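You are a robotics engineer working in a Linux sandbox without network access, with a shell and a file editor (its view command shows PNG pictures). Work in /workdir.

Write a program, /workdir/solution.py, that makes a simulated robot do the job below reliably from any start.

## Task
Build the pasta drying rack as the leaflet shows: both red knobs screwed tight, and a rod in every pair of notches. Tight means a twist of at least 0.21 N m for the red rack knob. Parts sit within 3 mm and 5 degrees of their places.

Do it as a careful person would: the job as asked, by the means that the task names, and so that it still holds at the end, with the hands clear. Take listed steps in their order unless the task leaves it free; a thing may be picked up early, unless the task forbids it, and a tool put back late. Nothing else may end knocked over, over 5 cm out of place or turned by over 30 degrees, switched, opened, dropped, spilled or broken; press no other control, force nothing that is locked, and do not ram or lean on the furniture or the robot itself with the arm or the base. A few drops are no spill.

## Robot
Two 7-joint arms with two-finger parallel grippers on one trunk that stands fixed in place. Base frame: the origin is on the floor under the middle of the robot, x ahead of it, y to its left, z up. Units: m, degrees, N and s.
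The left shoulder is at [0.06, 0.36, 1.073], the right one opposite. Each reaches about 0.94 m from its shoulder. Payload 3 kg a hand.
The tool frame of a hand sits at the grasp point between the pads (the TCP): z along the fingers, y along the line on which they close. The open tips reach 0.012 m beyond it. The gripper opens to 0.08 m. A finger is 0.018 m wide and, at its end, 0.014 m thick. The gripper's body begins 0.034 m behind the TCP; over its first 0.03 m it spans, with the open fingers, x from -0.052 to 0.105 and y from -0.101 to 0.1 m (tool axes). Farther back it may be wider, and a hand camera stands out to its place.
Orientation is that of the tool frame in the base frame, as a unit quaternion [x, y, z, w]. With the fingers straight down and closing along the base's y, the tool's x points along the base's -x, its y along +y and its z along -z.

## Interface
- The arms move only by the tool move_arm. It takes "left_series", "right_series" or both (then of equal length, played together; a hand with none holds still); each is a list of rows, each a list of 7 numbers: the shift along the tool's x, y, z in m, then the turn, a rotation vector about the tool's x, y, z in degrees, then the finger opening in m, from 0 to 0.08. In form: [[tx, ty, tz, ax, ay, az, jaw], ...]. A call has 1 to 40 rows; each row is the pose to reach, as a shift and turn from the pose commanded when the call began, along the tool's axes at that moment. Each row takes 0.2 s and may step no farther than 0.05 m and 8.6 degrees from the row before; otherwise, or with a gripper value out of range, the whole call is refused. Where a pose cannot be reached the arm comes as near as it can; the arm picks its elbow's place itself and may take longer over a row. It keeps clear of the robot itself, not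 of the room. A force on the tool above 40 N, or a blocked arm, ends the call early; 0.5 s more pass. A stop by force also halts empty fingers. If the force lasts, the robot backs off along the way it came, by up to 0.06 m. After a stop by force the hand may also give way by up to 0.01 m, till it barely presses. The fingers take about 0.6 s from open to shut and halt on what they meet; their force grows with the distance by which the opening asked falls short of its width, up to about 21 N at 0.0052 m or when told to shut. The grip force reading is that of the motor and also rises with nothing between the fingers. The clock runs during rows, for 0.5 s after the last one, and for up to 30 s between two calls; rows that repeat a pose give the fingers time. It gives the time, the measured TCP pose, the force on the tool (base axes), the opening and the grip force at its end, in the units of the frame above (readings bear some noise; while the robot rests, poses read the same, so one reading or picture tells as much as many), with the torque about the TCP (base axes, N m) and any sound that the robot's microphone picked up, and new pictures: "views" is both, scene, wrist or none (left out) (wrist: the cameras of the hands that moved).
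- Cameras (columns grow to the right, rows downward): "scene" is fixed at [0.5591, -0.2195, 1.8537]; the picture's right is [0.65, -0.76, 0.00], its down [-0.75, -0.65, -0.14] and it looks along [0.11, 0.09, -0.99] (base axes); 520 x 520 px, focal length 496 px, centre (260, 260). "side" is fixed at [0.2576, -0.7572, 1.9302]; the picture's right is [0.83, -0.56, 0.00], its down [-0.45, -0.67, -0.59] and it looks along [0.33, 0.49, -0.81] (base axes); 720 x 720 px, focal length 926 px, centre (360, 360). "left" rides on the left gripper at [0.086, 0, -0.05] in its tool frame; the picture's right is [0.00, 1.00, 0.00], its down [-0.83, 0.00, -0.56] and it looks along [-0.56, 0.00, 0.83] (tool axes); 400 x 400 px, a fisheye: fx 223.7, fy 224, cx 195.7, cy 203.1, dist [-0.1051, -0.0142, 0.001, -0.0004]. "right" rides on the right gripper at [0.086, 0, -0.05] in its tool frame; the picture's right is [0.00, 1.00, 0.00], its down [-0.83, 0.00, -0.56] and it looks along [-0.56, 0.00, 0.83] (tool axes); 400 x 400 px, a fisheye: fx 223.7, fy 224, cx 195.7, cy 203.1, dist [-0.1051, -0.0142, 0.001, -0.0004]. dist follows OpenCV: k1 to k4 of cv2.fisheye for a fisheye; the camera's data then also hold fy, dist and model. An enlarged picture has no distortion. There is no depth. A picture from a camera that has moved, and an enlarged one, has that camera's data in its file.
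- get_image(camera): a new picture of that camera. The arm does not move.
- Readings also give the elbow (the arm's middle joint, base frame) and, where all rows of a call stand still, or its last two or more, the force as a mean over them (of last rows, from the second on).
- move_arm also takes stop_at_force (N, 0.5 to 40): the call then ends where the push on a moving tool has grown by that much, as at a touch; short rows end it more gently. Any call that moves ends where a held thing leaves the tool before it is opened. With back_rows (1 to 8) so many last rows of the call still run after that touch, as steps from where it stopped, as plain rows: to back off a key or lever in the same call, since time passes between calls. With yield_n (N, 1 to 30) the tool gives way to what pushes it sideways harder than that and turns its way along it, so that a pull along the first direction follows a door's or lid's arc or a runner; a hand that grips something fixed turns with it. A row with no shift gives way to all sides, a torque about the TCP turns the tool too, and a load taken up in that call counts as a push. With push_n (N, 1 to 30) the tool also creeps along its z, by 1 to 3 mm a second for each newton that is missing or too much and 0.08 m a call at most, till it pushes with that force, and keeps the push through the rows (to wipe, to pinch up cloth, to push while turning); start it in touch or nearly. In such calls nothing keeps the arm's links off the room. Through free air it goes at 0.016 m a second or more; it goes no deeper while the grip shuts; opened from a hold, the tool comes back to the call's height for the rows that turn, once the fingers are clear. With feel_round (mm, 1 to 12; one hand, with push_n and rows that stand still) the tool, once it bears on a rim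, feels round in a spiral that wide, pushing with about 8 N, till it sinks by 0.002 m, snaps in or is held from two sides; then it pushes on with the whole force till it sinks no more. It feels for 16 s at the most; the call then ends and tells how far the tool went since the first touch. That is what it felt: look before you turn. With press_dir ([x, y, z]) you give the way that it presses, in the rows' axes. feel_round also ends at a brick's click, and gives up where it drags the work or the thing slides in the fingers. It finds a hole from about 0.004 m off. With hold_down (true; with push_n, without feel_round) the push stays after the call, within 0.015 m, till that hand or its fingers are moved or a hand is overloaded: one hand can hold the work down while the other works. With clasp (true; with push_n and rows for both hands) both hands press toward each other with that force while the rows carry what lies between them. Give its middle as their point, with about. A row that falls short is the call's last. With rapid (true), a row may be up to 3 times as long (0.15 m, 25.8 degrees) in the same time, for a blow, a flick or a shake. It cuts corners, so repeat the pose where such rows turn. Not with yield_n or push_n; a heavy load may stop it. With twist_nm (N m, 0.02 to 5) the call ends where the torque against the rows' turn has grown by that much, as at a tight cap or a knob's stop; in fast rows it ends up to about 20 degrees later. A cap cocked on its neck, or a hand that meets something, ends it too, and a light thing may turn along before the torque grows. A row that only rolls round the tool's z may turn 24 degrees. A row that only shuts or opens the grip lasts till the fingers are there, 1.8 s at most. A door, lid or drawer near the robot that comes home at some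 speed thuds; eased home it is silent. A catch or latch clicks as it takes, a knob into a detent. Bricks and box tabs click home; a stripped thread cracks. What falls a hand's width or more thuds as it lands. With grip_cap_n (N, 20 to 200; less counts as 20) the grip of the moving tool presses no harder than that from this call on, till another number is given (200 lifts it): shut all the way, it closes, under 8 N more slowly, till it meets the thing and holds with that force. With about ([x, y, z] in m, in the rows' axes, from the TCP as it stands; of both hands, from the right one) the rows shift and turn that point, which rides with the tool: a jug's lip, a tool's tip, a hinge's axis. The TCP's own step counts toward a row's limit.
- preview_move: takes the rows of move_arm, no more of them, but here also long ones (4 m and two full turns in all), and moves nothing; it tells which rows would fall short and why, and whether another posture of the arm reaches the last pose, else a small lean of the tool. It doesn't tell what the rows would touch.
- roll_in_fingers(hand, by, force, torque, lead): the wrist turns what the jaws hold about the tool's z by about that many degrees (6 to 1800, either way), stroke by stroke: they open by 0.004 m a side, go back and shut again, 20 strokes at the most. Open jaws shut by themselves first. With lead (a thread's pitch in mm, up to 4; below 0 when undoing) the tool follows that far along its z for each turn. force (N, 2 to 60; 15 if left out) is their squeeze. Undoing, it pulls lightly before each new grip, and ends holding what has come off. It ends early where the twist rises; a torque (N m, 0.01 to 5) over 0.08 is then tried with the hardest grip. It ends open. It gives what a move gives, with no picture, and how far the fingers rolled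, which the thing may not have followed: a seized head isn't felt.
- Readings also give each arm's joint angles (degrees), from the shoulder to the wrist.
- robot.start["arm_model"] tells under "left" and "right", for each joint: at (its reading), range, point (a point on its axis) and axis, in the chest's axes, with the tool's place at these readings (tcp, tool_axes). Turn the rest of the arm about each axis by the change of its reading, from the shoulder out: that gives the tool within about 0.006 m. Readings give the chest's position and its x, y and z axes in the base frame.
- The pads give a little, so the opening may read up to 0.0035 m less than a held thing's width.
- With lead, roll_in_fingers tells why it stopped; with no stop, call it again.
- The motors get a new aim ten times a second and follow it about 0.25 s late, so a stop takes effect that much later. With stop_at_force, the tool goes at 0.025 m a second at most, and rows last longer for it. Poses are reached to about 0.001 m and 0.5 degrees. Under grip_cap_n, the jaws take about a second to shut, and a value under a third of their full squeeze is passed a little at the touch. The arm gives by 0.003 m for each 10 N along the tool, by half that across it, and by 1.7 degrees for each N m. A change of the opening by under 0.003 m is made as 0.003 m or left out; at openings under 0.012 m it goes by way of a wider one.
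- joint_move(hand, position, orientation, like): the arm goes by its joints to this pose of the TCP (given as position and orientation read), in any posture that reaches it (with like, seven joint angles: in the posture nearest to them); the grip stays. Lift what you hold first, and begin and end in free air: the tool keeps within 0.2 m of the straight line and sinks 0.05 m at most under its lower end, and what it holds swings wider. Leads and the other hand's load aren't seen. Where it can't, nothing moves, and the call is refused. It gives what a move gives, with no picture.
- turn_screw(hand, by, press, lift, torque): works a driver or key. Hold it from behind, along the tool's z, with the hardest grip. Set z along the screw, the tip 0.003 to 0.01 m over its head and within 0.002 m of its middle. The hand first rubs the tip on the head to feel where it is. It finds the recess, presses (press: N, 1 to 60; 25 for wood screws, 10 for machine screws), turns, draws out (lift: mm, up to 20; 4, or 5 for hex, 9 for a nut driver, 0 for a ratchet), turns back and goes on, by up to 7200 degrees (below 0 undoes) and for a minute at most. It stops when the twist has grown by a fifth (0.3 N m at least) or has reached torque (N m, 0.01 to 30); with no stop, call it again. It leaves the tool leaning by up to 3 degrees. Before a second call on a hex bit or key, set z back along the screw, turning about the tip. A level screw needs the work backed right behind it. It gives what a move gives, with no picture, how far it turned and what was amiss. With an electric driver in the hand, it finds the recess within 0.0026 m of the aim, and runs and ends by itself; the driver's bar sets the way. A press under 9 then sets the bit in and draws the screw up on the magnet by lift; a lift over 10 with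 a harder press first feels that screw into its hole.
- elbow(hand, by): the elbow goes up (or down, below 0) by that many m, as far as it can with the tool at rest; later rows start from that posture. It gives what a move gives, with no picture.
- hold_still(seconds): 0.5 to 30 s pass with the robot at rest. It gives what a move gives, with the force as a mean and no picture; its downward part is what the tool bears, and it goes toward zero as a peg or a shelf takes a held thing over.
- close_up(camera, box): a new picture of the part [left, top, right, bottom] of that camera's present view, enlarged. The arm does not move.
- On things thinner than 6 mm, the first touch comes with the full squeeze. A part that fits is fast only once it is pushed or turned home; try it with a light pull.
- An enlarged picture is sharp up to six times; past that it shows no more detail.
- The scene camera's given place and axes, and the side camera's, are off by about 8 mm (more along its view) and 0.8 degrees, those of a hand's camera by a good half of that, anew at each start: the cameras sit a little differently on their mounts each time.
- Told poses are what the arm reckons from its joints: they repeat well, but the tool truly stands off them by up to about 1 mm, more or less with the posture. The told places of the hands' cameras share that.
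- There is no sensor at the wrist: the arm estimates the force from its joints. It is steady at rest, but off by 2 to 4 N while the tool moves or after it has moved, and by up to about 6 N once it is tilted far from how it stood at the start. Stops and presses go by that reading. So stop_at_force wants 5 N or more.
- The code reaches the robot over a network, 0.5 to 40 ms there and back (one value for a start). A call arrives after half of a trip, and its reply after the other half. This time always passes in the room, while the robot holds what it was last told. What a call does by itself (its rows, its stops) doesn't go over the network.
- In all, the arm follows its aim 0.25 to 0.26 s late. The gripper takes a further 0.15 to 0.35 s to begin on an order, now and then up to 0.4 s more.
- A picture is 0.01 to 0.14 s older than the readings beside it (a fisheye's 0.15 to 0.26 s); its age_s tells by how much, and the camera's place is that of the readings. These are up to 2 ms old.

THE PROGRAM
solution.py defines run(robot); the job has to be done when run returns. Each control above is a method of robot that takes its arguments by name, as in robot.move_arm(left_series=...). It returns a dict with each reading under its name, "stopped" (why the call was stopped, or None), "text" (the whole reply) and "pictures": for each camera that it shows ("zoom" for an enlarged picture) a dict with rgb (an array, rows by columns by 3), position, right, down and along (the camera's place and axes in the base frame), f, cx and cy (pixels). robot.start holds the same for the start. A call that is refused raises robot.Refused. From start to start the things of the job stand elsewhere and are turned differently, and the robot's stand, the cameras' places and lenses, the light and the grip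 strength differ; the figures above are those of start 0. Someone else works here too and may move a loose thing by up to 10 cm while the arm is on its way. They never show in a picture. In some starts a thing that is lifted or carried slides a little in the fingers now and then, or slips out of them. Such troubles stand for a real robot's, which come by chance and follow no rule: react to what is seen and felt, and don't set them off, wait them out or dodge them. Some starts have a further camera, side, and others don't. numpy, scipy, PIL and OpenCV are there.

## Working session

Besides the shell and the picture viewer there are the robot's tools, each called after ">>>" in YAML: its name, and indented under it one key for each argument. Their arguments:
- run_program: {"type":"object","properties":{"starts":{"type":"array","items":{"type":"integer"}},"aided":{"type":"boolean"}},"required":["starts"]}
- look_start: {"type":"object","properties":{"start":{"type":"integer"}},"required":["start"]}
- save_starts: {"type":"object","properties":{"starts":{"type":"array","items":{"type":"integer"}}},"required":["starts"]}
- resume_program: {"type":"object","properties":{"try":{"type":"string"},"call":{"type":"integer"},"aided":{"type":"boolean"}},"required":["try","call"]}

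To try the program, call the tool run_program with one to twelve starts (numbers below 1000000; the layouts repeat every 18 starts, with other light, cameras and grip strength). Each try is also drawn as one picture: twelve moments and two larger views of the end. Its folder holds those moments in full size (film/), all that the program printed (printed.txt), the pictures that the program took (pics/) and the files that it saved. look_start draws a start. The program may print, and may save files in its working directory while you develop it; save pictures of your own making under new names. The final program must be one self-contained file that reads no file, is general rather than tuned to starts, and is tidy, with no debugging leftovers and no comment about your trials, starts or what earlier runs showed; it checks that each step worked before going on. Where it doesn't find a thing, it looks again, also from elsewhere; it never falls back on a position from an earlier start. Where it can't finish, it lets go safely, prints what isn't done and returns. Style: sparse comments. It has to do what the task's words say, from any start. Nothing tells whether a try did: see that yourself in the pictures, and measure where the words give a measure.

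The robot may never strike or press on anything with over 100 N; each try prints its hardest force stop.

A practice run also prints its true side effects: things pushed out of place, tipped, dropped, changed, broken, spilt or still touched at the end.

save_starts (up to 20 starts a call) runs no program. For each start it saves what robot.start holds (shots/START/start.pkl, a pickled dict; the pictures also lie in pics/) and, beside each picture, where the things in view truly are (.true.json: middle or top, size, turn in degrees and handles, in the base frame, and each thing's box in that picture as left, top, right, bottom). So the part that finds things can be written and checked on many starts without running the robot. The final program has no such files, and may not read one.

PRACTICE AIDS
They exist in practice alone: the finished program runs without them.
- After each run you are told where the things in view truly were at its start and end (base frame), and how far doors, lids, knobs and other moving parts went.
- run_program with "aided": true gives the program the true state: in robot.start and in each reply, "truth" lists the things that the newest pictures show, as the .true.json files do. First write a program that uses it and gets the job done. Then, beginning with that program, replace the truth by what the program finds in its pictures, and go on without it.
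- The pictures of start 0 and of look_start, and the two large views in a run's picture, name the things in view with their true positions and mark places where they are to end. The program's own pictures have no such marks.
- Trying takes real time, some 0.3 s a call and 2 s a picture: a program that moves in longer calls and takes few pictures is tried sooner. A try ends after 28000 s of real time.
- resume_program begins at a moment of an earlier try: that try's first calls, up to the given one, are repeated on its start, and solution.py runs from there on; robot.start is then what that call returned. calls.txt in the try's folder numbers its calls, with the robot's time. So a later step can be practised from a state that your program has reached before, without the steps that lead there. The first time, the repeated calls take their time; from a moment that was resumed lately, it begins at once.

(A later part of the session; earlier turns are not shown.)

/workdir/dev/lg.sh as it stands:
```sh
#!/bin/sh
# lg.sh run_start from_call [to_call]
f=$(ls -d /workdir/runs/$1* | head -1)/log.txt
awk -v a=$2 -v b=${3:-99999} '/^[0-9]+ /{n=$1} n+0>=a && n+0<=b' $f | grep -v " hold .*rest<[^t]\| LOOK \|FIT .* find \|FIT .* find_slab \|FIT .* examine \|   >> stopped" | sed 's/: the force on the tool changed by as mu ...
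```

```bash
cd /workdir; L() { W=200 sh dev/lg.sh $* | sed 's/ q [-0-9 ]*$//; s/ T \[[^]]*\]//' | cut -c1-165; }; L 037_start15 62 69; grep "FIT base.*measure_base" runs/037_start15/log.txt | cut -c1-170; echo ...; L 037_start15 630 636;  L 037_start15 636 775 | grep "THING\|^==\|confirm\|sight\|set_rod 0" | grep -v "== advance\|push_base" | head -70
```

```text
62 t114 L 24 tr<push_base  [0.8347 0.1679 0.8151] yaw-130.1 sl8 F [1.2,-2.0,1.3] gap 0.0801 0.1
63 t116 L 11 push_base {'saf': 10} [0.8411 0.1631 0.7651] yaw-130.1 sl8 F [0.7,-3.6,2.2] gap 0.0801 0.1
64 t125 L 40 push_base {'saf': 22} [0.7227 0.0927 0.7663] yaw-109.0 sl8 F [3.5,3.4,1.0] gap 0.0801 0.1
65 t127 L 7 push_base {'saf': 22} [0.7027 0.0735 0.7656] yaw-105.5 sl8 F [2.4,3.7,1.1] gap 0.0801 0.0
66 t129 L 6 push_base  [0.6957 0.0796 0.8235] yaw-105.9 sl8 F [0.1,-1.7,-0.5] gap 0.0801 0.1
67 t131 L 6 tr<view_of<measure_base<push_base  [ 0.6883 -0.0425  0.985 ] yaw-119.9 sl34 F [1.4,-0.4,0.4] gap 0.0801 0.0
   FIT base [17] measure_base 0.47 mid [ 0.7072 -0.0114  0.7559] yaw165.0 tilt0.0 moved [ 1.5 -2.1 -0.  -0.  -0.   0.5] err [-35.8   8.6   0.9] true yaw 165.0 tilt 0
== SETBACK in push_base the base is not where it was expected
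== SETBACK in advance the base is not where it was expected
PRINT setback: the base is not where it was expected
== let_go call 69 real 112 []
   FIT base [17] measure_base 0.47 mid [ 0.7072 -0.0114  0.7559] yaw165.0 tilt0.0 moved [ 1.5 -2.1 -0.  -0.  -0.   0.5] err [-35.8   8.6   0.9] true yaw 165.0 tilt 0
   FIT base [29] measure_base 0.95 mid [0.7508 0.0815 0.7557] yaw179.2 tilt0.0 moved [30.5 -0.3 -0.   0.   0.   0.1] err [-1.2  0.5  0.7] true yaw 179.0 tilt 0
   FIT base [30] measure_base 0.96 mid [0.7496 0.1217 0.7557] yaw-179.4 tilt0.0 moved [13.8  0.2  0.   0.  -0.   0.1] err [-0.4 -0.3  0.7] true yaw -180.0 tilt 0
   FIT base [31] measure_base 0.91 mid [0.7484 0.15   0.7557] yaw-173.4 tilt0.0 moved [ 0.4  0.2 -0.   0.  -0.  -0.5] err [-0.6 -1.   0.7] true yaw -173.0 tilt 0
   FIT base [32] measure_base 0.94 mid [0.7506 0.137  0.7557] yaw-169.3 tilt0.0 moved [ 4.1 -0.3 -0.   0.   0.  -0.2] err [-0.4 -1.   0.7] true yaw -169.0 tilt 0
   FIT base [33] measure_base 0.90 mid [0.7484 0.1477 0.7557] yaw-169.1 tilt0.0 moved [ 5.2  0.6 -0.   0.  -0.  -1.8] err [ 0.4 -1.3  0.7] true yaw -169.0 tilt 0
   FIT base [34] measure_base 0.92 mid [0.7056 0.1333 0.7557] yaw-170.3 tilt0.0 moved [ 8.7 13.1 -0.   0.  -0.   3.4] err [-0.4 -0.7  0.7] true yaw -170.0 tilt 0
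   FIT base [35] measure_base 0.92 mid [0.6809 0.1247 0.7557] yaw-170.7 tilt0.0 moved [-0.1  5.3  0.  -0.  -0.   1.3] err [-0.1 -1.3  0.7] true yaw -170.0 tilt 0
...
630 t1074 R 2 settle<take  [ 0.7826 -0.2682  0.7937] yaw84.0 sl7 F [-0.8,-1.7,2.6] gap 0.0146 0.1
631 t1076 R 6 take {'saf': 10} [ 0.7854 -0.2681  0.7665] yaw84.0 sl7 F [0.1,0.1,2.3] gap 0.0146 0.0
632 t1077 R 1 grip<take  [ 0.7855 -0.2683  0.7667] yaw83.6 sl7 F [0.7,-0.2,2.1] gap 0.0087 40.6
633 t1078 R 4 take  [ 0.7857 -0.2674  0.801 ] yaw83.6 sl7 F [-1.5,-0.3,0.5] gap 0.0087 41.1
634 t1081 R 23 tr<carry<set_rod  [ 0.7738 -0.2358  1.0112] yaw93.3 sl7 F [0.0,-1.1,3.5] gap 0.0 31.3
   >> heard: thud
   STOPPED: stopped in row 8 (right hand): the held thing left the tool
== SETBACK in mount stopped in row 8 (right hand): the held thing left the tool
== SETBACK in advance stopped in row 8 (right hand): the held thing left the tool
PRINT setback: stopped in row 8 (right hand): the held thing left the tool
== let_go call 634 real 1324 []
635 t1082 R 1 grip<let_go  [ 0.7738 -0.2353  1.0115] yaw93.3 sl7 F [-0.3,-0.6,3.3] gap 0.0151 0.1
636 t1083 R 5 let_go  [ 0.7684 -0.2345  1.0504] yaw93.3 sl7 F [-0.4,0.6,1.8] gap 0.0151 0.1
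== review call 636 real 1327 []
== review call 636 real 1327 []
== inspect_rack call 658 real 1357 []
   FIT upright [98,99] sight 0.75 mid [0.7682 0.1409 0.8509] yaw-170.9 tilt1.2 moved [-0.2  0.8 -0.1 -0.8 -0.9 -0.1] err [-1.8 -2.1 -0.8] true yaw -171.0 tilt 2
   FIT upright [98,99] sight 0.80 mid [0.591  0.113  0.8509] yaw-170.6 tilt0.6 moved [ 0.2  1.8 -0.1 -0.5 -0.4  0.1] err [-1.   0.  -0.8] true yaw -169.0 tilt 1
   FIT rail [98,99] sight 0.80 mid [0.7692 0.1441 0.9295] yaw-79.5 tilt1.8 moved [ 0.8  4.  -0.4 -1.6  0.7  1.3] err [ 0.2 -0.9  0.5] true yaw -169.0 tilt 2
   FIT rail [98,99] sight 0.78 mid [0.5906 0.1153 0.9299] yaw-81.7 tilt1.3 moved [-0.1  4.   0.1 -1.3  0.4 -0.9] err [-0.4  0.3  0.9] true yaw -171.0 tilt 1
   FIT knob [98,99] sight 0.93 mid [0.7693 0.1446 0.9489] yaw-170.7 tilt0.1 moved [ 0.9  4.5 -0.9 -0.1  0.   0. ] err [ 0.3 -1.4 -0.1] true yaw 23.0 tilt 2
   FIT knob [98,99] sight 0.89 mid [0.5904 0.1152 0.9497] yaw-170.8 tilt0.2 moved [-0.3  3.9 -0.1 -0.1  0.2  0. ] err [-0.6 -0.8  0.7] true yaw 167.0 tilt 1
   FIT rod [98,99] sight 0.84 mid [0.663  0.2361 0.9341] yaw-170.5 tilt89.5 moved [ 0.8  3.9 -1.2 -0.1  0.5  0.3] err [ 1.  -0.9  3.1] true yaw 100.0 tilt 90
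   FIT rod [98,99] sight 0.84 mid [0.6666 0.2104 0.9348] yaw-170.8 tilt89.7 moved [ 0.2  3.8 -0.5  0.   0.3  0. ] err [ 0.6 -0.6  2.8] true yaw 100.0 tilt 90
   FIT rod [98,99] sight 0.86 mid [0.6712 0.1853 0.935 ] yaw-170.8 tilt89.9 moved [ 0.6  4.3 -0.3 -0.1  0.1 -0. ] err [ 0.2 -0.7  2. ] true yaw 100.0 tilt 90
   FIT rod [98,99] sight 0.75 mid [0.6774 0.1599 0.9356] yaw-170.9 tilt89.8 moved [ 2.7  4.6  0.3  0.   0.2 -0.1] err [ 0.4 -0.1  2.6] true yaw 100.0 tilt 90
   FIT rod [98,99] sight 0.32 mid [0.6838 0.0983 0.9383] yaw-170.8 tilt89.9 moved [-0.6  2.3  3.  -0.   0.1 -0. ] err [  6.8 -61.7   5.3] true yaw 100.0 tilt 90
   FIT rod [98,99] sight 0.35 mid [0.6908 0.077  0.9287] yaw-170.9 tilt89.7 moved [ 2.3  6.7 -6.7 -0.   0.2 -0.1] err [ 13.8 -83.   -4.3] true yaw 100.0 tilt 90
   FIT rod [98,99] sight 0.20 mid [0.6913 0.0433 0.9355] yaw-170.8 tilt90.4 moved [-1.4 -1.4  0.1  0.1 -0.4  0. ] err [  14.3 -116.7    2.5] true yaw 100.0 tilt 90
   FIT rod [98,99] sight 0.19 mid [0.6958 0.0182 0.9371] yaw-171.0 tilt90.3 moved [-1.1 -0.8  1.7  0.  -0.3 -0.3] err [  18.8 -141.8    4.1] true yaw 100.0 tilt 90
   THING base [0.6796 0.1257 0.7558] yaw-170.8 tilt0.0
   THING parts board [0.7735 0.3843 0.7526] yaw-4.8 tilt0.0
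   THING rod board [ 0.7667 -0.3005  0.7435] yaw83.6 tilt0.0
   THING upright [0.7684 0.1401 0.8511] yaw-170.8 tilt0.0
   THING upright [0.5907 0.1112 0.8511] yaw-170.8 tilt0.0
   THING rail [0.7684 0.1401 0.9298] yaw-80.8 tilt0.0
   THING rail [0.5907 0.1112 0.9298] yaw-80.8 tilt0.0
   THING knob [0.7684 0.1401 0.9498] yaw-170.8 tilt0.0
   THING knob [0.5907 0.1112 0.9498] yaw-170.8 tilt0.0
   THING rod [0.6622 0.2323 0.9353] yaw-170.8 tilt90.0
   THING rod [0.6664 0.2066 0.9353] yaw-170.8 tilt90.0
   THING rod [0.6706 0.1809 0.9353] yaw-170.8 tilt90.0
   THING rod [0.6748 0.1553 0.9353] yaw-170.8 tilt90.0
   THING rod [ 0.8125 -0.3061  0.7614] yaw83.7 tilt90.0
   THING rod [ 0.8412 -0.3098  0.7617] yaw83.8 tilt90.0
   THING rod [ 0.8723 -0.3126  0.7614] yaw83.8 tilt90.0
   THING rod [ 0.7708 -0.1674  0.7485] yaw95.4 tilt90.0
== mount call 671 real 1385 ['place10']
   FIT rail [102] sight 0.86 mid [0.769  0.145  0.9299] yaw-78.4 tilt0.2 moved [ 0.6  4.4  0.1 -0.2 -0.1  2. ] err [-0.  -0.   0.9] true yaw -169.0 tilt 2
   FIT rail [102] sight 0.86 mid [0.5904 0.1144 0.9299] yaw-81.6 tilt0.3 moved [-0.4  3.8  0.  -0.2  0.  -1.1] err [-0.6 -0.6  0.9] true yaw -171.0 tilt 1
   FIT rod [103] confirm 0.69 mid [ 0.7694 -0.1678  0.7485] yaw94.8 tilt90.0 moved [-1.4 -0.4  0.  -0.   0.  -0.6] err [ -1.6   6.2 -16.5] true yaw 13.0 tilt 81
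   FIT rail [107] sight 0.80 mid [0.7691 0.1448 0.9299] yaw-78.4 tilt0.1 moved [ 0.4  4.6  0.  -0.1 -0.1  2.1] err [ 0.1 -1.2  0.9] true yaw -169.0 tilt 2
   FIT rail [107] sight 0.81 mid [0.5907 0.1143 0.9299] yaw-81.7 tilt0.2 moved [-0.5  3.8  0.  -0.2  0.1 -1.2] err [-0.3 -0.7  0.9] true yaw -171.0 tilt 1
   FIT rod [107] set_rod 0.45 mid [0.6843 0.1006 0.9354] yaw-171.3 tilt90.0 moved [-0.7  0.6 -0.   0.   0.  -1. ] err [ 7.3  5.6 -7.6] true yaw -77.0 tilt 89
== mount call 699 real 1427 ['place11']
   FIT rod [108] confirm 0.91 mid [ 0.8126 -0.3068  0.7614] yaw83.5 tilt90.0 moved [ 0.2 -0.7  0.1 -0.   0.  -0.2] err [-0.4 -0.8  1.4] true yaw 174.0 tilt 90
   FIT rail [111] sight 0.74 mid [0.7687 0.1453 0.9298] yaw-78.0 tilt0.1 moved [-0.2  5.1 -0.   0.  -0.1  2.4] err [-0.3 -0.7  0.8] true yaw -169.0 tilt 2
   FIT rail [111] sight 0.86 mid [0.5902 0.1148 0.9298] yaw-81.7 tilt0.2 moved [-1.2  4.7 -0.  -0.2  0.1 -1.4] err [-0.8 -1.2  0.8] true yaw -171.0 tilt 2
   FIT rod [111] set_rod 0.86 mid [0.6894 0.0759 0.9354] yaw-170.2 tilt90.0 moved [ 0.1  1.   0.   0.  -0.   0.2] err [-0.6 -0.1 -0.6] true yaw 100.0 tilt 90
== mount call 720 real 1460 ['place12']
   FIT rod [112] confirm 0.98 mid [ 0.8416 -0.3093  0.7617] yaw83.8 tilt90.0 moved [ 0.4  0.5  0.  -0.   0.   0. ] err [-0.4 -0.3  1.7] true yaw -6.0 tilt 90
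   FIT rail [116] sight 0.77 mid [0.7687 0.1415 0.9299] yaw-78.3 tilt0.1 moved [-0.2  1.3  0.1 -0.1 -0.   2. ] err [-1.3  0.5  0.9] true yaw -168.0 tilt 0
   FIT rail [116] sight 0.77 mid [0.5911 0.1109 0.9299] yaw-81.4 tilt0.1 moved [-0.4  1.   0.  -0.1  0.  -1.1] err [-0.9 -0.1  0.9] true yaw -172.0 tilt 0
   FIT rod [116] set_rod 0.81 mid [0.6945 0.045  0.9355] yaw-170.3 tilt90.0 moved [ 0.2 -0.5  0.   0.  -0.  -0.1] err [-0.5 -0.   1.5] true yaw 100.0 tilt 90
== mount call 744 real 1501 ['place13']
   FIT rod [117] confirm 0.93 mid [ 0.872  -0.3128  0.7614] yaw83.7 tilt90.0 moved [-0.3 -0.2  0.  -0.   0.  -0.1] err [-1.  -0.8  1.4] true yaw 174.0 tilt 90
   FIT rail [120] sight 0.74 mid [0.7691 0.1414 0.93  ] yaw-78.6 tilt0.1 moved [-0.   0.7  0.1 -0.1 -0.1  1.9] err [-0.9  0.4  1. ] true yaw -169.0 tilt 0
   FIT rail [120] sight 0.81 mid [0.5915 0.1113 0.9298] yaw-81.1 tilt0.1 moved [-0.1  0.3  0.  -0.1  0.1 -0.6] err [-0.5  0.3  0.8] true yaw -171.0 tilt 0
   FIT rod [120] set_rod 0.91 mid [0.6992 0.02   0.9355] yaw-170.5 tilt90.0 moved [-0.1  0.  -0.   0.  -0.  -0.2] err [-0.8  0.   1.5] true yaw 99.0 tilt 90
== inspect_rack call 766 real 1533 []
   FIT upright [121,122] sight 0.56 mid [0.769  0.1386 0.8508] yaw-170.9 tilt0.1 moved [-0.6  0.9 -0.3 -0.  -0.1 -0.2] err [-1.  -2.4 -1. ] true yaw -171.0 tilt 0
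   FIT upright [121,122] sight 0.72 mid [0.5911 0.1098 0.8506] yaw-170.5 tilt0.6 moved [-0.9  1.1 -0.5 -0.3 -0.5  0.2] err [-0.9 -1.2 -0.2] true yaw -169.0 tilt 0
   FIT rail [121,122] sight 0.80 mid [0.7698 0.1397 0.9304] yaw-79.1 tilt0.3 moved [ 0.1  2.   0.6 -0.1  0.3  1.7] err [-0.2 -1.3  1.4] true yaw -169.0 tilt 0
   FIT rail [121,122] sight 0.77 mid [0.592  0.1109 0.9301] yaw-81.7 tilt0.4 moved [ 0.   2.1  0.3  0.   0.4 -1. ] err [-0.  -0.1  1.1] true yaw -171.0 tilt 0
   FIT knob [121,122] sight 0.84 mid [0.7703 0.1387 0.9488] yaw-170.7 tilt0.1 moved [ 0.7  1.  -1.  -0.1 -0.1 -0. ] err [ 0.3 -2.3 -0.2] true yaw 24.0 tilt 0
   FIT knob [121,122] sight 0.88 mid [0.592  0.1103 0.9492] yaw-170.8 tilt0.1 moved [ 0.1  1.6 -0.6 -0.   0.1 -0. ] err [ 0.  -0.7  0.2] true yaw 168.0 tilt 0
   FIT rod [121,122] sight 0.78 mid [0.6643 0.2314 0.9352] yaw-170.7 tilt89.9 moved [ 0.9  1.6 -0.1  0.   0.1  0.1] err [ 1.3 -1.6  1.2] true yaw 100.0 tilt 90
   FIT rod [121,122] sight 0.82 mid [0.6676 0.2057 0.9352] yaw-170.8 tilt90.0 moved [ 0.   1.5 -0.1 -0.   0.  -0. ] err [ 0.6 -1.3  1.2] true yaw 100.0 tilt 90
   FIT rod [121,122] sight 0.90 mid [0.672  0.1799 0.935 ] yaw-170.7 tilt90.0 moved [ 0.3  1.4 -0.3  0.1  0.   0. ] err [ 0.  -1.1  1. ] true yaw 100.0 tilt 90
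   FIT rod [121,122] sight 0.89 mid [0.6775 0.154  0.934 ] yaw-170.8 tilt89.9 moved [ 1.6  1.2 -1.4 -0.   0.1 -0.1] err [-0.5 -2.  -0. ] true yaw 100.0 tilt 90
   FIT rod [121,122] sight 0.57 mid [0.6858 0.0941 0.9376] yaw-171.3 tilt91.1 moved [ 0.2  0.5  2.3  0.2 -1.1 -0.6] err [ 9.8 -0.9  0.6] true yaw -84.0 tilt 92
   FIT rod [121,122] sight 0.70 mid [0.6898 0.0693 0.9356] yaw-170.7 tilt90.2 moved [ 0.   1.4  0.2  0.  -0.2  0. ] err [-1.2 -1.7  1.6] true yaw 100.0 tilt 90
   FIT rod [121,122] sight 0.78 mid [0.694  0.0438 0.9359] yaw-170.7 tilt90.0 moved [-0.   1.5  0.6  0.  -0.   0. ] err [-1.  -1.2  1.9] true yaw 100.0 tilt 90
   FIT rod [121,122] sight 0.75 mid [0.6991 0.0185 0.9357] yaw-170.9 tilt90.0 moved [ 1.   1.8  0.4  0.  -0.  -0.1] err [-0.9 -1.5  1.7] true yaw 99.0 tilt 90
```

```bash
cd /workdir; L() { W=200 sh dev/lg.sh $* | sed 's/ q [-0-9 ]*$//; s/ T \[[^]]*\]//' | cut -c1-165; }; n=$(grep -n "== mount.*place[45]" runs/037_start12/log.txt | head -3); echo "$n"; L 037_start12 330 513 | awk '/== mount.*place[45]/{f=1} f' | grep -v "settle<\|STOPPED" | head -36; echo ...; L 037_start12 880 888
```

```text
479:== mount call 238 real 361 ['place4']
578:== mount call 318 real 650 ['place5']
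1095:== mount call 605 real 1096 ['place5']
...
   FIT base [105] rack_view 0.98 mid [0.746  0.025  0.7561] yaw64.0 tilt0.0 moved [-0.5  0.3  0.   0.  -0.  -0. ] err [ 0.  -1.   1.1] true yaw -116.0 tilt 0
   FIT rail [105] sight 0.90 mid [ 0.7064 -0.0554  0.93  ] yaw154.1 tilt0.1 moved [-0.1  0.5 -0.1 -0.1 -0.   0.1] err [-1.6 -0.4  1. ] true yaw 65.0 tilt 0
   FIT rail [105] sight 0.85 mid [0.7851 0.107  0.9302] yaw154.6 tilt0.1 moved [-0.4  1.2  0.1  0.  -0.   0.6] err [0.1 0.  1.2] true yaw -115.0 tilt 0
   FIT rod [105] set_rod 0.83 mid [0.672  0.0619 0.9355] yaw64.4 tilt90.0 moved [ 0.2  0.6 -0.   0.  -0.   0.2] err [-1.   0.9  1.5] true yaw -25.0 tilt 90
== advance call 881 real 1646 []
== push_base call 881 real 1646 []
== mount call 881 real 1646 ['place13']
882 t1279 R 14 tr<take  [ 0.8576 -0.2356  0.8339] yaw90.2 sl15 F [0.1,0.5,0.1] gap 0.0155 0.0
   FIT rod [106] confirm 0.91 mid [ 0.876  -0.2701  0.7612] yaw89.1 tilt89.9 moved [-1.2  0.1 -0.   0.  -0.  -0.8] err [ 9.  -0.1  1.2] true yaw 180.0 tilt 90
885 t1281 R 4 settle<take  [ 0.8686 -0.2351  0.7928] yaw88.8 sl15 F [-0.3,-0.5,0.0] gap 0.0155 0.0
886 t1282 R 2 settle<take  [ 0.8676 -0.2346  0.7931] yaw89.3 sl15 F [0.3,1.1,0.2] gap 0.0155 0.1
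887 t1283 R 2 settle<take  [ 0.8681 -0.2351  0.7934] yaw88.8 sl15 F [0.0,1.4,0.7] gap 0.0155 0.1
888 t1285 R 6 take {'saf': 10} [ 0.8738 -0.2354  0.7797] yaw89.3 sl15 F [0.1,0.7,2.6] gap 0.0155 0.1
   STOPPED: stopped in row 6 (right hand) touch
== SETBACK in mount the fingers met something beside the rod
== SETBACK in advance the fingers met something beside the rod
PRINT setback: the fingers met something beside the rod
== let_go call 888 real 1652 []
```

```bash
cd /workdir; wc -l src/*.py; cp -r src tmp/src_v4; cat src/a_geo.py src/b_see.py
```

```text
   301 src/a_geo.py
   182 src/b_see.py
   184 src/c_find.py
   198 src/d_arm.py
   339 src/e_plan.py
   270 src/f_look.py
   512 src/g_job.py
  1986 total
"""Builds the pasta drying rack: base, two uprights, two rails, two knobs, eight rods.

Poses are 4x4 matrices in the base frame; lengths are in metres, angles in degrees.
"""
import contextlib
import copy
import itertools

import cv2
import numpy as np
from scipy.optimize import least_squares
from scipy.spatial import ConvexHull
from scipy.spatial.transform import Rotation

RANDOM = np.random.default_rng(1)
UP = np.array([0.0, 0.0, 1.0])


class Setback(Exception):
    """A step did not work out; it may be tried again."""


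# ---------------------------------------------------------------- geometry

def shift(x=0.0, y=0.0, z=0.0):
    pose = np.eye(4)
    pose[:3, 3] = x, y, z
    return pose


def turn(x=0.0, y=0.0, z=0.0):
    pose = np.eye(4)
    pose[:3, :3] = Rotation.from_rotvec([x, y, z], degrees=True).as_matrix()
    return pose


def twist(six):
    return shift(*six[:3]) @ turn(*six[3:])


def untwist(pose):
    return np.r_[pose[:3, 3], Rotation.from_matrix(pose[:3, :3]).as_rotvec(degrees=True)]


def inverse(pose):
    return np.linalg.inv(pose)


def apply(pose, points):
    return np.asarray(points) @ pose[:3, :3].T + pose[:3, 3]


def unit(vectors):
    return vectors / (np.linalg.norm(vectors, axis=-1, keepdims=True) + 1e-12)


def heading(vector):
    return np.degrees(np.arctan2(vector[1], vector[0]))


def angle_between(one, other):
    return np.degrees(np.arccos(np.clip(unit(one) @ unit(other), -1, 1)))


def wrap(angle, period=360):
    return (angle + period / 2) % period - period / 2


def flat(x, y, z, yaw=0.0):
    return shift(x, y, z) @ turn(z=yaw)


def apart(one, other):
    return np.linalg.norm(one[:3, 3] - other[:3, 3])


def block(low, high, radius=0.0):
    """Corner points of a box whose edges are rounded by radius."""
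    low, high = np.array(low) + radius, np.array(high) - radius
    corners = np.array(list(itertools.product(*zip(low, high))))
    if not radius:
        return corners
    ways = unit(np.array([w for w in itertools.product((0, 1, 2), repeat=3) if max(w) == 2], float))
    outward = np.sign(corners - (low + high) / 2)
    return (corners[:, None] + radius * outward[:, None] * ways).reshape(-1, 3)


def ring(radius, z, count=24):
    angles = np.linspace(0, 2 * np.pi, count, endpoint=False)
    return np.c_[radius * np.cos(angles), radius * np.sin(angles), np.full(count, z)]


def lathe(*profile):
    return np.vstack([ring(radius, z) for radius, z in profile])


def rectangle(x0, x1, y0, y1, z):
    return np.array([[x0, y0, z], [x1, y0, z], [x1, y1, z], [x0, y1, z]])


def strokes(points, closed=True):
    points = np.asarray(points, float)
    pairs = np.stack([points, np.roll(points, -1, axis=0)], axis=1)
    return pairs if closed else pairs[:-1]


def skin(low, high, gap):
    """Points that cover the surface of a box."""
    low, high = np.minimum(low, high), np.maximum(low, high)
    axes = [np.linspace(a, b, int(np.ceil((b - a) / gap)) + 1) for a, b in zip(low, high)]
    grid = np.stack(np.meshgrid(*axes), axis=-1).reshape(-1, 3)
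    return grid[(np.isclose(grid, low) | np.isclose(grid, high)).any(axis=1)]


class Solid:
    """A convex piece, given by points on its surface."""

    def __init__(self, points):
        self.points = np.asarray(points, float)
        self.planes = np.unique(ConvexHull(self.points).equations.round(6), axis=0)
        self.low, self.high = self.points.min(axis=0), self.points.max(axis=0)

    def hides(self, eye, points):
        normals, offsets = self.planes[:, :3], self.planes[:, 3] + 0.00015
        start, rate = normals @ eye + offsets, (points - eye) @ normals.T
        rate[np.abs(rate) < 1e-12] = 1e-12
        cut = -start / rate
        return np.where(rate < 0, cut, 0).max(axis=1) < np.where(rate > 0, cut, 1).min(axis=1).clip(max=1)

    def outline(self, eye):
        rays = unit(self.points - eye)
        along = unit(rays.min(axis=0) + rays.max(axis=0))
        plane = (rays / (rays @ along).clip(0.02)[:, None]) @ np.linalg.svd(along[None])[2][1:].T
        return strokes(self.points[cv2.convexHull(np.float32(plane * 1e3), returnPoints=False)[:, 0]])


class Shape:
    """Rounded pieces show their outlines; sharp pieces show lines, and marks are their clearest lines."""

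    def __init__(self, name, colour, rounded=(), sharp=(), lines=(), marks=(), turned=False):
        self.name, self.colour, self.turned = name, colour, turned
        self.rounded = [Solid(points) for points in rounded]
        self.solids = self.rounded + [Solid(points) for points in sharp]
        self.lines = np.vstack([np.zeros((0, 2, 3)), *lines])
        self.marks = np.vstack([np.zeros((0, 2, 3)), *marks])
        self.low = np.min([s.low for s in self.solids], axis=0)
        self.high = np.max([s.high for s in self.solids], axis=0)
        self.middle, self.radius = (self.low + self.high) / 2, np.linalg.norm(self.high - self.low) / 2
        self.corners = block(self.low, self.high)
        self.points = np.vstack([s.points for s in self.solids])
        self.boxes = np.array([(s.low, s.high) for s in self.solids])
        self.cover = np.vstack([skin(s.low, s.high, 0.012) for s in self.solids])

    def hides(self, eye, points):
        rays, middle = unit(points - eye), self.middle - eye
        near = np.linalg.norm(np.cross(rays, middle), axis=1) < self.radius
        if near.any():
            near[near] = np.any([s.hides(eye, points[near]) for s in self.solids], axis=0)
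        return near

    def distance(self, columns):
        if self.turned:
            columns = np.array([np.hypot(columns[0], columns[1]), 0 * columns[1], columns[2]])
        out = np.maximum(self.boxes[:, 0, :, None] - columns, columns - self.boxes[:, 1, :, None])
        return (np.sqrt((np.maximum(out, 0) ** 2).sum(axis=1)) + np.minimum(out.max(axis=1), 0)).min(axis=0)

    def edges(self, eye, gap):
        """Points on the edges, gap radians apart as seen from eye; their directions; which are marks."""
        pairs = np.vstack([self.marks, self.lines] + [s.outline(eye) for s in self.rounded])
        is_mark = np.arange(len(pairs)) < len(self.marks)
        runs, ranges = pairs[:, 1] - pairs[:, 0], np.linalg.norm(pairs - eye, axis=2)
        spans = np.linalg.norm(np.diff(unit(pairs - eye), axis=1)[:, 0], axis=1) * np.where(is_mark, 2.5, 1)
        ends = np.cumsum(spans)
        steps = np.arange(gap / 2, ends[-1], gap)
        index = np.searchsorted(ends, steps)
        share = 1 - (ends[index] - steps) / spans[index]
        share = share * ranges[index, 0] / (share * ranges[index, 0] + (1 - share) * ranges[index, 1])
        end = (0.001 / np.linalg.norm(runs[index], axis=1)).clip(max=0.3)
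        points = pairs[index, 0] + (end + (1 - 2 * end) * share)[:, None] * runs[index]
        return points, unit(runs[index]), is_mark[index]


# ---------------------------------------------------------------- the parts

HOLE_X = 0.09
FOOT_Z, RAIL_SEAT_Z, TENON_Z, KNOB_SEAT_Z, STUD_Z = -0.019, 0.15, 0.1665, 0.168, 0.18
RAIL_Z, ROD_Z = 0.018, 0.0145
NOTCH_X = sorted(side * (0.03 + 0.026 * i) for side in (-1, 1) for i in range(4))
BOARD_HOLES, BOARD_PEGS = [(0.015, -0.06), (0.085, -0.06)], [(-0.05, -0.06), (-0.105, -0.06)]


def slab(name, colour, half_x, half_y, thickness, corner, holes=(), pegs=()):
    """A board with rounded corners; its origin is the middle of its top."""
    arcs = ring(corner, 0, 16)
    rim = np.array([arcs[(4 * k + i) % 16] + (sx * (half_x - corner), sy * (half_y - corner), 0)
                    for k, (sx, sy) in enumerate([(1, 1), (-1, 1), (-1, -1), (1, -1)]) for i in range(5)])
    foot = rim - (0, 0, thickness)
    pegs = [lathe((0.0025, 0), (0.0025, 0.008)) + (x, y, 0) for x, y in pegs]
    return Shape(name, colour, sharp=[np.vstack([rim, foot]), *pegs], lines=[strokes(rim), strokes(foot)], marks=holes)


def make_rail():
    half_x, half_y, floor = 0.1218, 0.0128, 0.0095
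    ends = [-half_x] + [x + side * 0.007 for x in NOTCH_X for side in (-1, 1)] + [half_x]
    teeth = list(zip(ends[::2], ends[1::2]))
    curve = [(-0.007, RAIL_Z), (-0.0054, 0.0131), (-0.003, 0.0102), (0, floor)]
    curve += [(-x, z) for x, z in curve[-2::-1]]
    lines = [strokes(rectangle(a, b, -half_y, half_y, RAIL_Z)) for a, b in teeth]
    lines += [strokes([(x + u, y, z) for u, z in curve], False) for x in NOTCH_X for y in (-half_y, half_y)]
    lines += [strokes(rectangle(-half_x, half_x, -half_y, half_y, 0))]
    lines += [[[(x, y, 0), (x, y, RAIL_Z)]] for x in (-half_x, half_x) for y in (-half_y, half_y)]
    pieces = [block((a, -half_y, 0), (b, half_y, RAIL_Z)) for a, b in teeth]
    pieces += [block((-half_x, -half_y, 0), (half_x, half_y, floor))]
    return Shape("rail", "brown", sharp=pieces, lines=lines,
                 marks=[strokes(rectangle(-0.0075, 0.0075, -0.0075, 0.0075, z)) for z in (0, RAIL_Z)])


BASE = slab("base", "wood", 0.12, 0.07, 0.03, 0.012,
            holes=[strokes(rectangle(x - 0.0076, x + 0.0076, -0.0076, 0.0076, 0)) for x in (-HOLE_X, HOLE_X)])
BOARD = slab("parts board", "dark", 0.135, 0.1, 0.016, 0.01, pegs=BOARD_PEGS)
TRAY = slab("rod board", "stained", 0.125, 0.125, 0.004, 0.003)
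RAIL = make_rail()
UPRIGHT = Shape("upright", "shaded wood", rounded=[
    block((-0.0109, -0.0109, 0.001), (0.0109, 0.0109, RAIL_SEAT_Z - 0.001), 0.001),
    block((-0.007, -0.007, FOOT_Z), (0.007, 0.007, 0.004), 0.0007),
    block((-0.0069, -0.0069, RAIL_SEAT_Z - 0.004), (0.0069, 0.0069, TENON_Z), 0.001),
    lathe((0.003, TENON_Z - 0.002), (0.003, STUD_Z - 0.0015), (0.002, STUD_Z - 0.0005))])
KNOB = Shape("knob", "red", turned=True,
             rounded=[lathe((0.011, 0.004), (0.0145, 0.008), (0.0145, 0.018), (0.014, 0.02), (0.0125, 0.0215),
                            (0.0105, 0.022)), lathe((0.011, 0), (0.011, 0.004))],
             lines=[strokes(ring(0.011, 0)), strokes(ring(0.0145, 0.008))], marks=[strokes(ring(0.0034, 0, 12))])
ROD = Shape("rod", "wood", turned=True, rounded=[lathe((0.005, -0.108), (0.005, 0.108))] + [
    lathe(*[(r, side * z) for r, z in [(0.0062, 0.1055), (0.0075, 0.107), (0.0075, 0.1125), (0.0065, 0.1155),
                                       (0.004, 0.1165)]]) for side in (-1, 1)])
FINGER = Shape("finger", None, sharp=[np.vstack([block((-0.01, 0, -0.008), (0.01, 0.016, 0.013)),
                                                 block((-0.012, 0, -0.04), (0.012, 0.028, -0.02))])])
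PADS = Shape("pads", None, sharp=[block((-0.009, 0.04, -0.006), (0.009, 0.048, 0.009)) * (1, side, 1) for side in (-1, 1)],
             marks=[strokes(np.multiply(line, (1, side, 1)), False) for side in (-1, 1) for line in (
                 [(0.009, 0.041, 0.009), (0.009, 0.0495, 0.009), (0.009, 0.0495, -0.006)],
                 [(0.009, 0.0482, -0.006), (-0.009, 0.0482, -0.006), (-0.009, 0.041, -0.006)])])
PALM = Shape("palm", None, sharp=[block((-0.02, -0.1, -0.06), (0.02, 0.1, -0.0335))])


class Part:
    def __init__(self, shape, pose):
        self.shape = shape
        self.put(pose)

    def put(self, pose):
        self.pose, self.middle, self.corners = pose, apply(pose, self.shape.middle), apply(pose, self.shape.corners)
        self.low, self.high = self.corners.min(axis=0), self.corners.max(axis=0)

    @property
    def lowest(self):
        return apply(self.pose, self.shape.points)[:, 2].min()

    @property
    def tilt(self):
        return angle_between(self.pose[:3, 2], UP)

    def hides(self, eye, points):
        back = inverse(self.pose)
        return self.shape.hides(apply(back, eye), apply(back, points))

    def distance(self, points, within=0.1):
        """Distances of points from the part; beyond within they are only rough."""
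        columns = self.pose[:3, :3].T @ points.T - (self.pose[:3, 3] @ self.pose[:3, :3])[:, None]
        distances = np.maximum(self.shape.low[:, None] - columns, columns - self.shape.high[:, None]).max(axis=0)
        near = distances < within
        if near.any():
            distances[near] = self.shape.distance(columns.compress(near, axis=1))
        return distances


def resting(shape, attitude, x, y, floor):
    """The part in this attitude with its middle over (x, y), lying on a floor."""
    middle = apply(attitude, shape.middle)
    return Part(shape, shift(x - middle[0], y - middle[1], floor - Part(shape, attitude).lowest) @ attitude)


def level(part):
    """A frame in the middle of a rail or rod, with x along it and y horizontal."""
    axis = part.pose[:3, 0 if part.shape is RAIL else 2]
    return flat(*part.middle, heading(axis)) @ turn(y=angle_between(axis, UP) - 90)


class Place:
    """Where a part belongs, in the frame of the rack's base."""

    def __init__(self, shape, offset):
        self.shape, self.offset = shape, offset

    def on(self, base):
        return Part(self.shape, base.pose @ self.offset)


PLACES = [Place(shape, flat(x, 0, z, yaw)) for shape, z, yaw in
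          [(UPRIGHT, 0, 0), (RAIL, RAIL_SEAT_Z, 90), (KNOB, KNOB_SEAT_Z, 0)] for x in (-HOLE_X, HOLE_X)]
PLACES += [Place(ROD, shift(0, y, RAIL_SEAT_Z + ROD_Z) @ turn(y=90)) for y in NOTCH_X]


# ---------------------------------------------------------------- measuring in pictures

class View:
    """An enlarged picture from a hand's camera, with the hand's state when it was taken."""

    def __init__(self, picture, tool, mount, screens):
        self.rgb, self.f = picture["rgb"], picture["f"]
        self.centre = np.array([picture["cx"], picture["cy"]]) - 0.5
        self.tool, self.camera, self.screens = tool, tool @ mount, screens
        self.blurred = {}

    @property
    def eye(self):
        return self.camera[:3, 3]

    def posed(self, tool, mount, screens=()):
        """The same picture, taken to be from another pose."""
        view = copy.copy(self)
        view.tool, view.camera, view.screens = tool, tool @ mount, screens
        return view

    def project(self, points):
        seen = apply(inverse(self.camera), points)
        return seen[..., :2] / seen[..., 2:].clip(1e-4) * self.f + self.centre

    def shows(self, points, screens=()):
        spots = self.project(points)
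        shown = ((spots > 2) & (spots < np.array(self.rgb.shape[1::-1]) - 3)).all(axis=1)
        for screen in [*self.screens, *screens]:
            if shown.any():
                shown[shown] = ~screen.hides(self.eye, points[shown])
        return shown

    def colours(self, points, blur=0.7):
        """Logarithmic colours at an array of points of shape (rows, columns, 3)."""
        level = max(0, round(np.log2(blur / 0.7) * 2))
        if level not in self.blurred:
            self.blurred[level] = np.log(cv2.GaussianBlur(np.float32(self.rgb), (0, 0), 0.7 * 2 ** (level / 2)) + 12)
        spots = np.float32(self.project(points)).clip(-9, 9999)
        return cv2.remap(self.blurred[level], spots[..., 0], spots[..., 1], cv2.INTER_LINEAR,
                         borderMode=cv2.BORDER_REPLICATE)


class Edges:
    """How strongly the pictures change across a part's edges, up to reach to either side."""

    def __init__(self, part, views, reach, screens):
        self.offsets = np.linspace(-reach, reach, 41)
        found = [self.scan(part, view, number, screens) for number, view in enumerate(views)]
        found = [rows for rows in found if rows]
        if not found:
            raise Setback(f"the {part.shape.name} is not in view")
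        self.points, self.ways, self.across, self.marks, self.pixel, self.view, self.strength = map(
            np.concatenate, zip(*found))

    def scan(self, part, view, number, screens):
        points, ways, marks = part.shape.edges(apply(inverse(part.pose), view.eye), 6 / view.f)
        points, ways = apply(part.pose, points), ways @ part.pose[:3, :3].T
        shown = view.shows(points, [part, *screens])
        if shown.sum() < 4:
            return None
        points, ways, marks = points[shown], ways[shown], marks[shown]
        across = unit(np.cross(ways, points - view.eye))
        along = unit(np.cross(points - view.eye, across))
        pixel = (points - view.eye) @ view.camera[:3, 2] / view.f
        half = np.maximum(pixel, self.offsets[1] - self.offsets[0])[:, None, None]
        line = points[:, None] + self.offsets[:, None] * across[:, None]
        blur = 0.7 * np.median(half[:, 0, 0] / pixel)
        change = sum(side * view.colours(line + half * (side * across + slide * along)[:, None], blur)
                     for side in (-1, 1) for slide in (-1.5, 0, 1.5)) / 3
        return points, ways, across, marks, pixel, np.full(len(points), number), np.linalg.norm(change, axis=2)

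    def slopes(self, frame):
        """How far each point moves across its edge for a small twist in frame."""
        points, across = apply(inverse(frame), self.points), self.across @ frame[:3, :3]
        return np.c_[across, np.radians(np.cross(points, across))]

    def peaks(self):
        """The offset of the likeliest edge at each point, and how clear that edge is (0 to 1)."""
        before, here, after = self.strength[:, :-2], self.strength[:, 1:-1], self.strength[:, 2:]
        nearness = np.exp(-1.5 * (self.offsets[1:-1] / self.offsets[-1]) ** 2)
        worth = np.where((here >= before) & (here > after), here * nearness, 0)
        pick = np.arange(len(worth)), worth.argmax(axis=1)
        bend = (before[pick] - 2 * here[pick] + after[pick]).clip(max=-1e-9)
        between = (0.5 * (before[pick] - after[pick]) / bend).clip(-0.5, 0.5)
        clear = np.where(worth[pick] > 0, here[pick] ** 2 / (here[pick] ** 2 + 0.06 ** 2), 0)
        return self.offsets[1:-1][pick[1]] + between * (self.offsets[1] - self.offsets[0]), clear


def search_step(edges, slopes, spread, moved):
    """The twist that brings most edge points onto strong changes, by repeated random draws."""
    reach, count = edges.offsets[-1], len(edges.offsets)
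    worth = np.float32(edges.strength / (edges.strength + 0.15))
    worth = cv2.GaussianBlur(worth, (5, 1), 0.8) - worth.mean(axis=1, keepdims=True)
    worth[:, [0, -1]] = 0
    rows = np.arange(len(worth))[::max(1, len(worth) // 400)]
    scaled = slopes[rows] * spread
    cover = np.linalg.inv(np.eye(6) + scaled.T @ scaled / len(rows) / (reach / 3.5) ** 2)
    mean = np.zeros(6)
    for draws in (3000, 600, 400, 300):
        tries = np.vstack([mean, mean + RANDOM.standard_normal((draws, 6)) @ np.linalg.cholesky(cover).T])
        index = np.rint((tries @ scaled.T / reach + 1) * (count - 1) / 2).clip(0, count - 1).astype(int)
        score = worth[rows, index].mean(axis=1) - 0.002 * ((tries + moved / spread) ** 2).sum(axis=1)
        best = tries[np.argsort(-score)[:12]]
        mean, cover = best[0], 0.3 * np.cov(best.T) + 0.06 * cover
    return mean * spread


def settle_step(edges, slopes, spread, moved):
    offsets, clear = edges.peaks()
    noise = np.hypot(0.00015, 0.5 * edges.pixel)
    step = np.zeros(6)
    for _ in range(6):
        weights = clear / (1 + ((offsets - slopes @ step) / noise) ** 2) / (3 * noise) ** 2
        step = np.linalg.solve(slopes.T @ (slopes * weights[:, None]) + np.diag(spread ** -2),
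                               slopes.T @ (weights * offsets) - moved / spread ** 2)
    return step


def fit(part, views, spread, frame=None, screens=()):
    """The part as the views show it, and the share of its edges that they bear out.

    spread tells how far it may be off: three shifts and three turns in frame, by default
    the base's axes at the part's middle.
    """
    frame = shift(*part.middle) if frame is None else frame
    spread, moved = np.maximum(spread, [1e-5] * 3 + [1e-3] * 3), np.zeros(6)
    edges = Edges(part, views, 0.001, screens)
    fine = max(0.0007, 2.5 * np.median(edges.pixel))
    reach = 3 * np.percentile(np.linalg.norm(edges.slopes(frame) * spread, axis=1), 85)
    stages = [(search_step, reach / 2.5 ** i) for i in range(5) if reach / 2.5 ** i > fine]
    placed = part
    for step, width in stages + [(settle_step, 1.4 * fine), (settle_step, fine), (settle_step, fine)]:
        edges = Edges(placed, views, width, screens)
        moved = moved + step(edges, edges.slopes(shift(*frame[:3, :3] @ moved[:3]) @ frame), spread, moved)
        placed = Part(part.shape, frame @ twist(moved) @ inverse(frame) @ part.pose)
    return placed, backing(placed, views, screens)


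def backing(part, views, screens=(), marks_only=False):
    edges = Edges(part, views, 0.001, screens)
    edges = Edges(part, views, max(0.001, 3 * np.median(edges.pixel)), screens)
    offsets, clear = edges.peaks()
    hits = clear * (np.abs(offsets) < np.maximum(0.0004, edges.pixel))
    if marks_only:
        hits = hits[edges.marks]
    return hits.mean() if len(hits) else 0.0


def sight_planes(part, view, spread):
    """Points on a part's edges, in its frame, and the planes of sight that hold them, in the camera's frame."""
    part, _ = fit(part, [view], spread)
    edges = Edges(part, [view], 0.0012, ())
    offsets, clear = edges.peaks()
    planes = unit(np.cross(edges.ways, edges.points + offsets[:, None] * edges.across - view.eye))
    return apply(inverse(part.pose), edges.points[clear > 0.5]), planes[clear > 0.5] @ view.camera[:3, :3]


def solve_mount(base, views, pad_views, mount, rise):
    """The camera's true pose on its hand, from views of the base out of several directions and of the open pads.

    Also gives the base's pose, whose height may be off by rise, and how badly the worst view agrees.
    """
    def placed(change):
        change = change * (0.004, 0.004, 0.004, 0.4, 0.4, 0.4, 0.01, 0.01, rise, 2)
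        return mount @ twist(change[:6]), base.pose @ flat(*change[6:])

    def misses(change):
        camera, pose = placed(change)
        frames = [inverse(view.tool @ camera) @ pose for view in views] + [inverse(camera)] * len(pad_views)
        return [(apply(frame, points) * planes).sum(axis=1) for frame, (points, planes) in zip(frames, sights)]

    change = np.zeros(10)
    for number, spread in enumerate([0.007, 0.003, 0.001]):
        camera, pose = placed(change)
        sights = [sight_planes(Part(BASE, pose), view.posed(view.tool, camera, view.screens),
                               [spread] * 3 + [0.3, 0.3, 200 * spread]) for view in views]
        sights += [sight_planes(Part(PADS, shift()), view.posed(shift(), camera), [0.6 * spread] * 3 + [0.4] * 3)
                   for view in pad_views if number]
        for softness in 0.003, 0.0003:
            change = least_squares(lambda c: np.r_[np.arctan(np.concatenate(misses(c)) / softness), c], change).x
    return *placed(change), max(np.median(np.abs(miss)) if len(miss) else np.inf for miss in misses(change))
```

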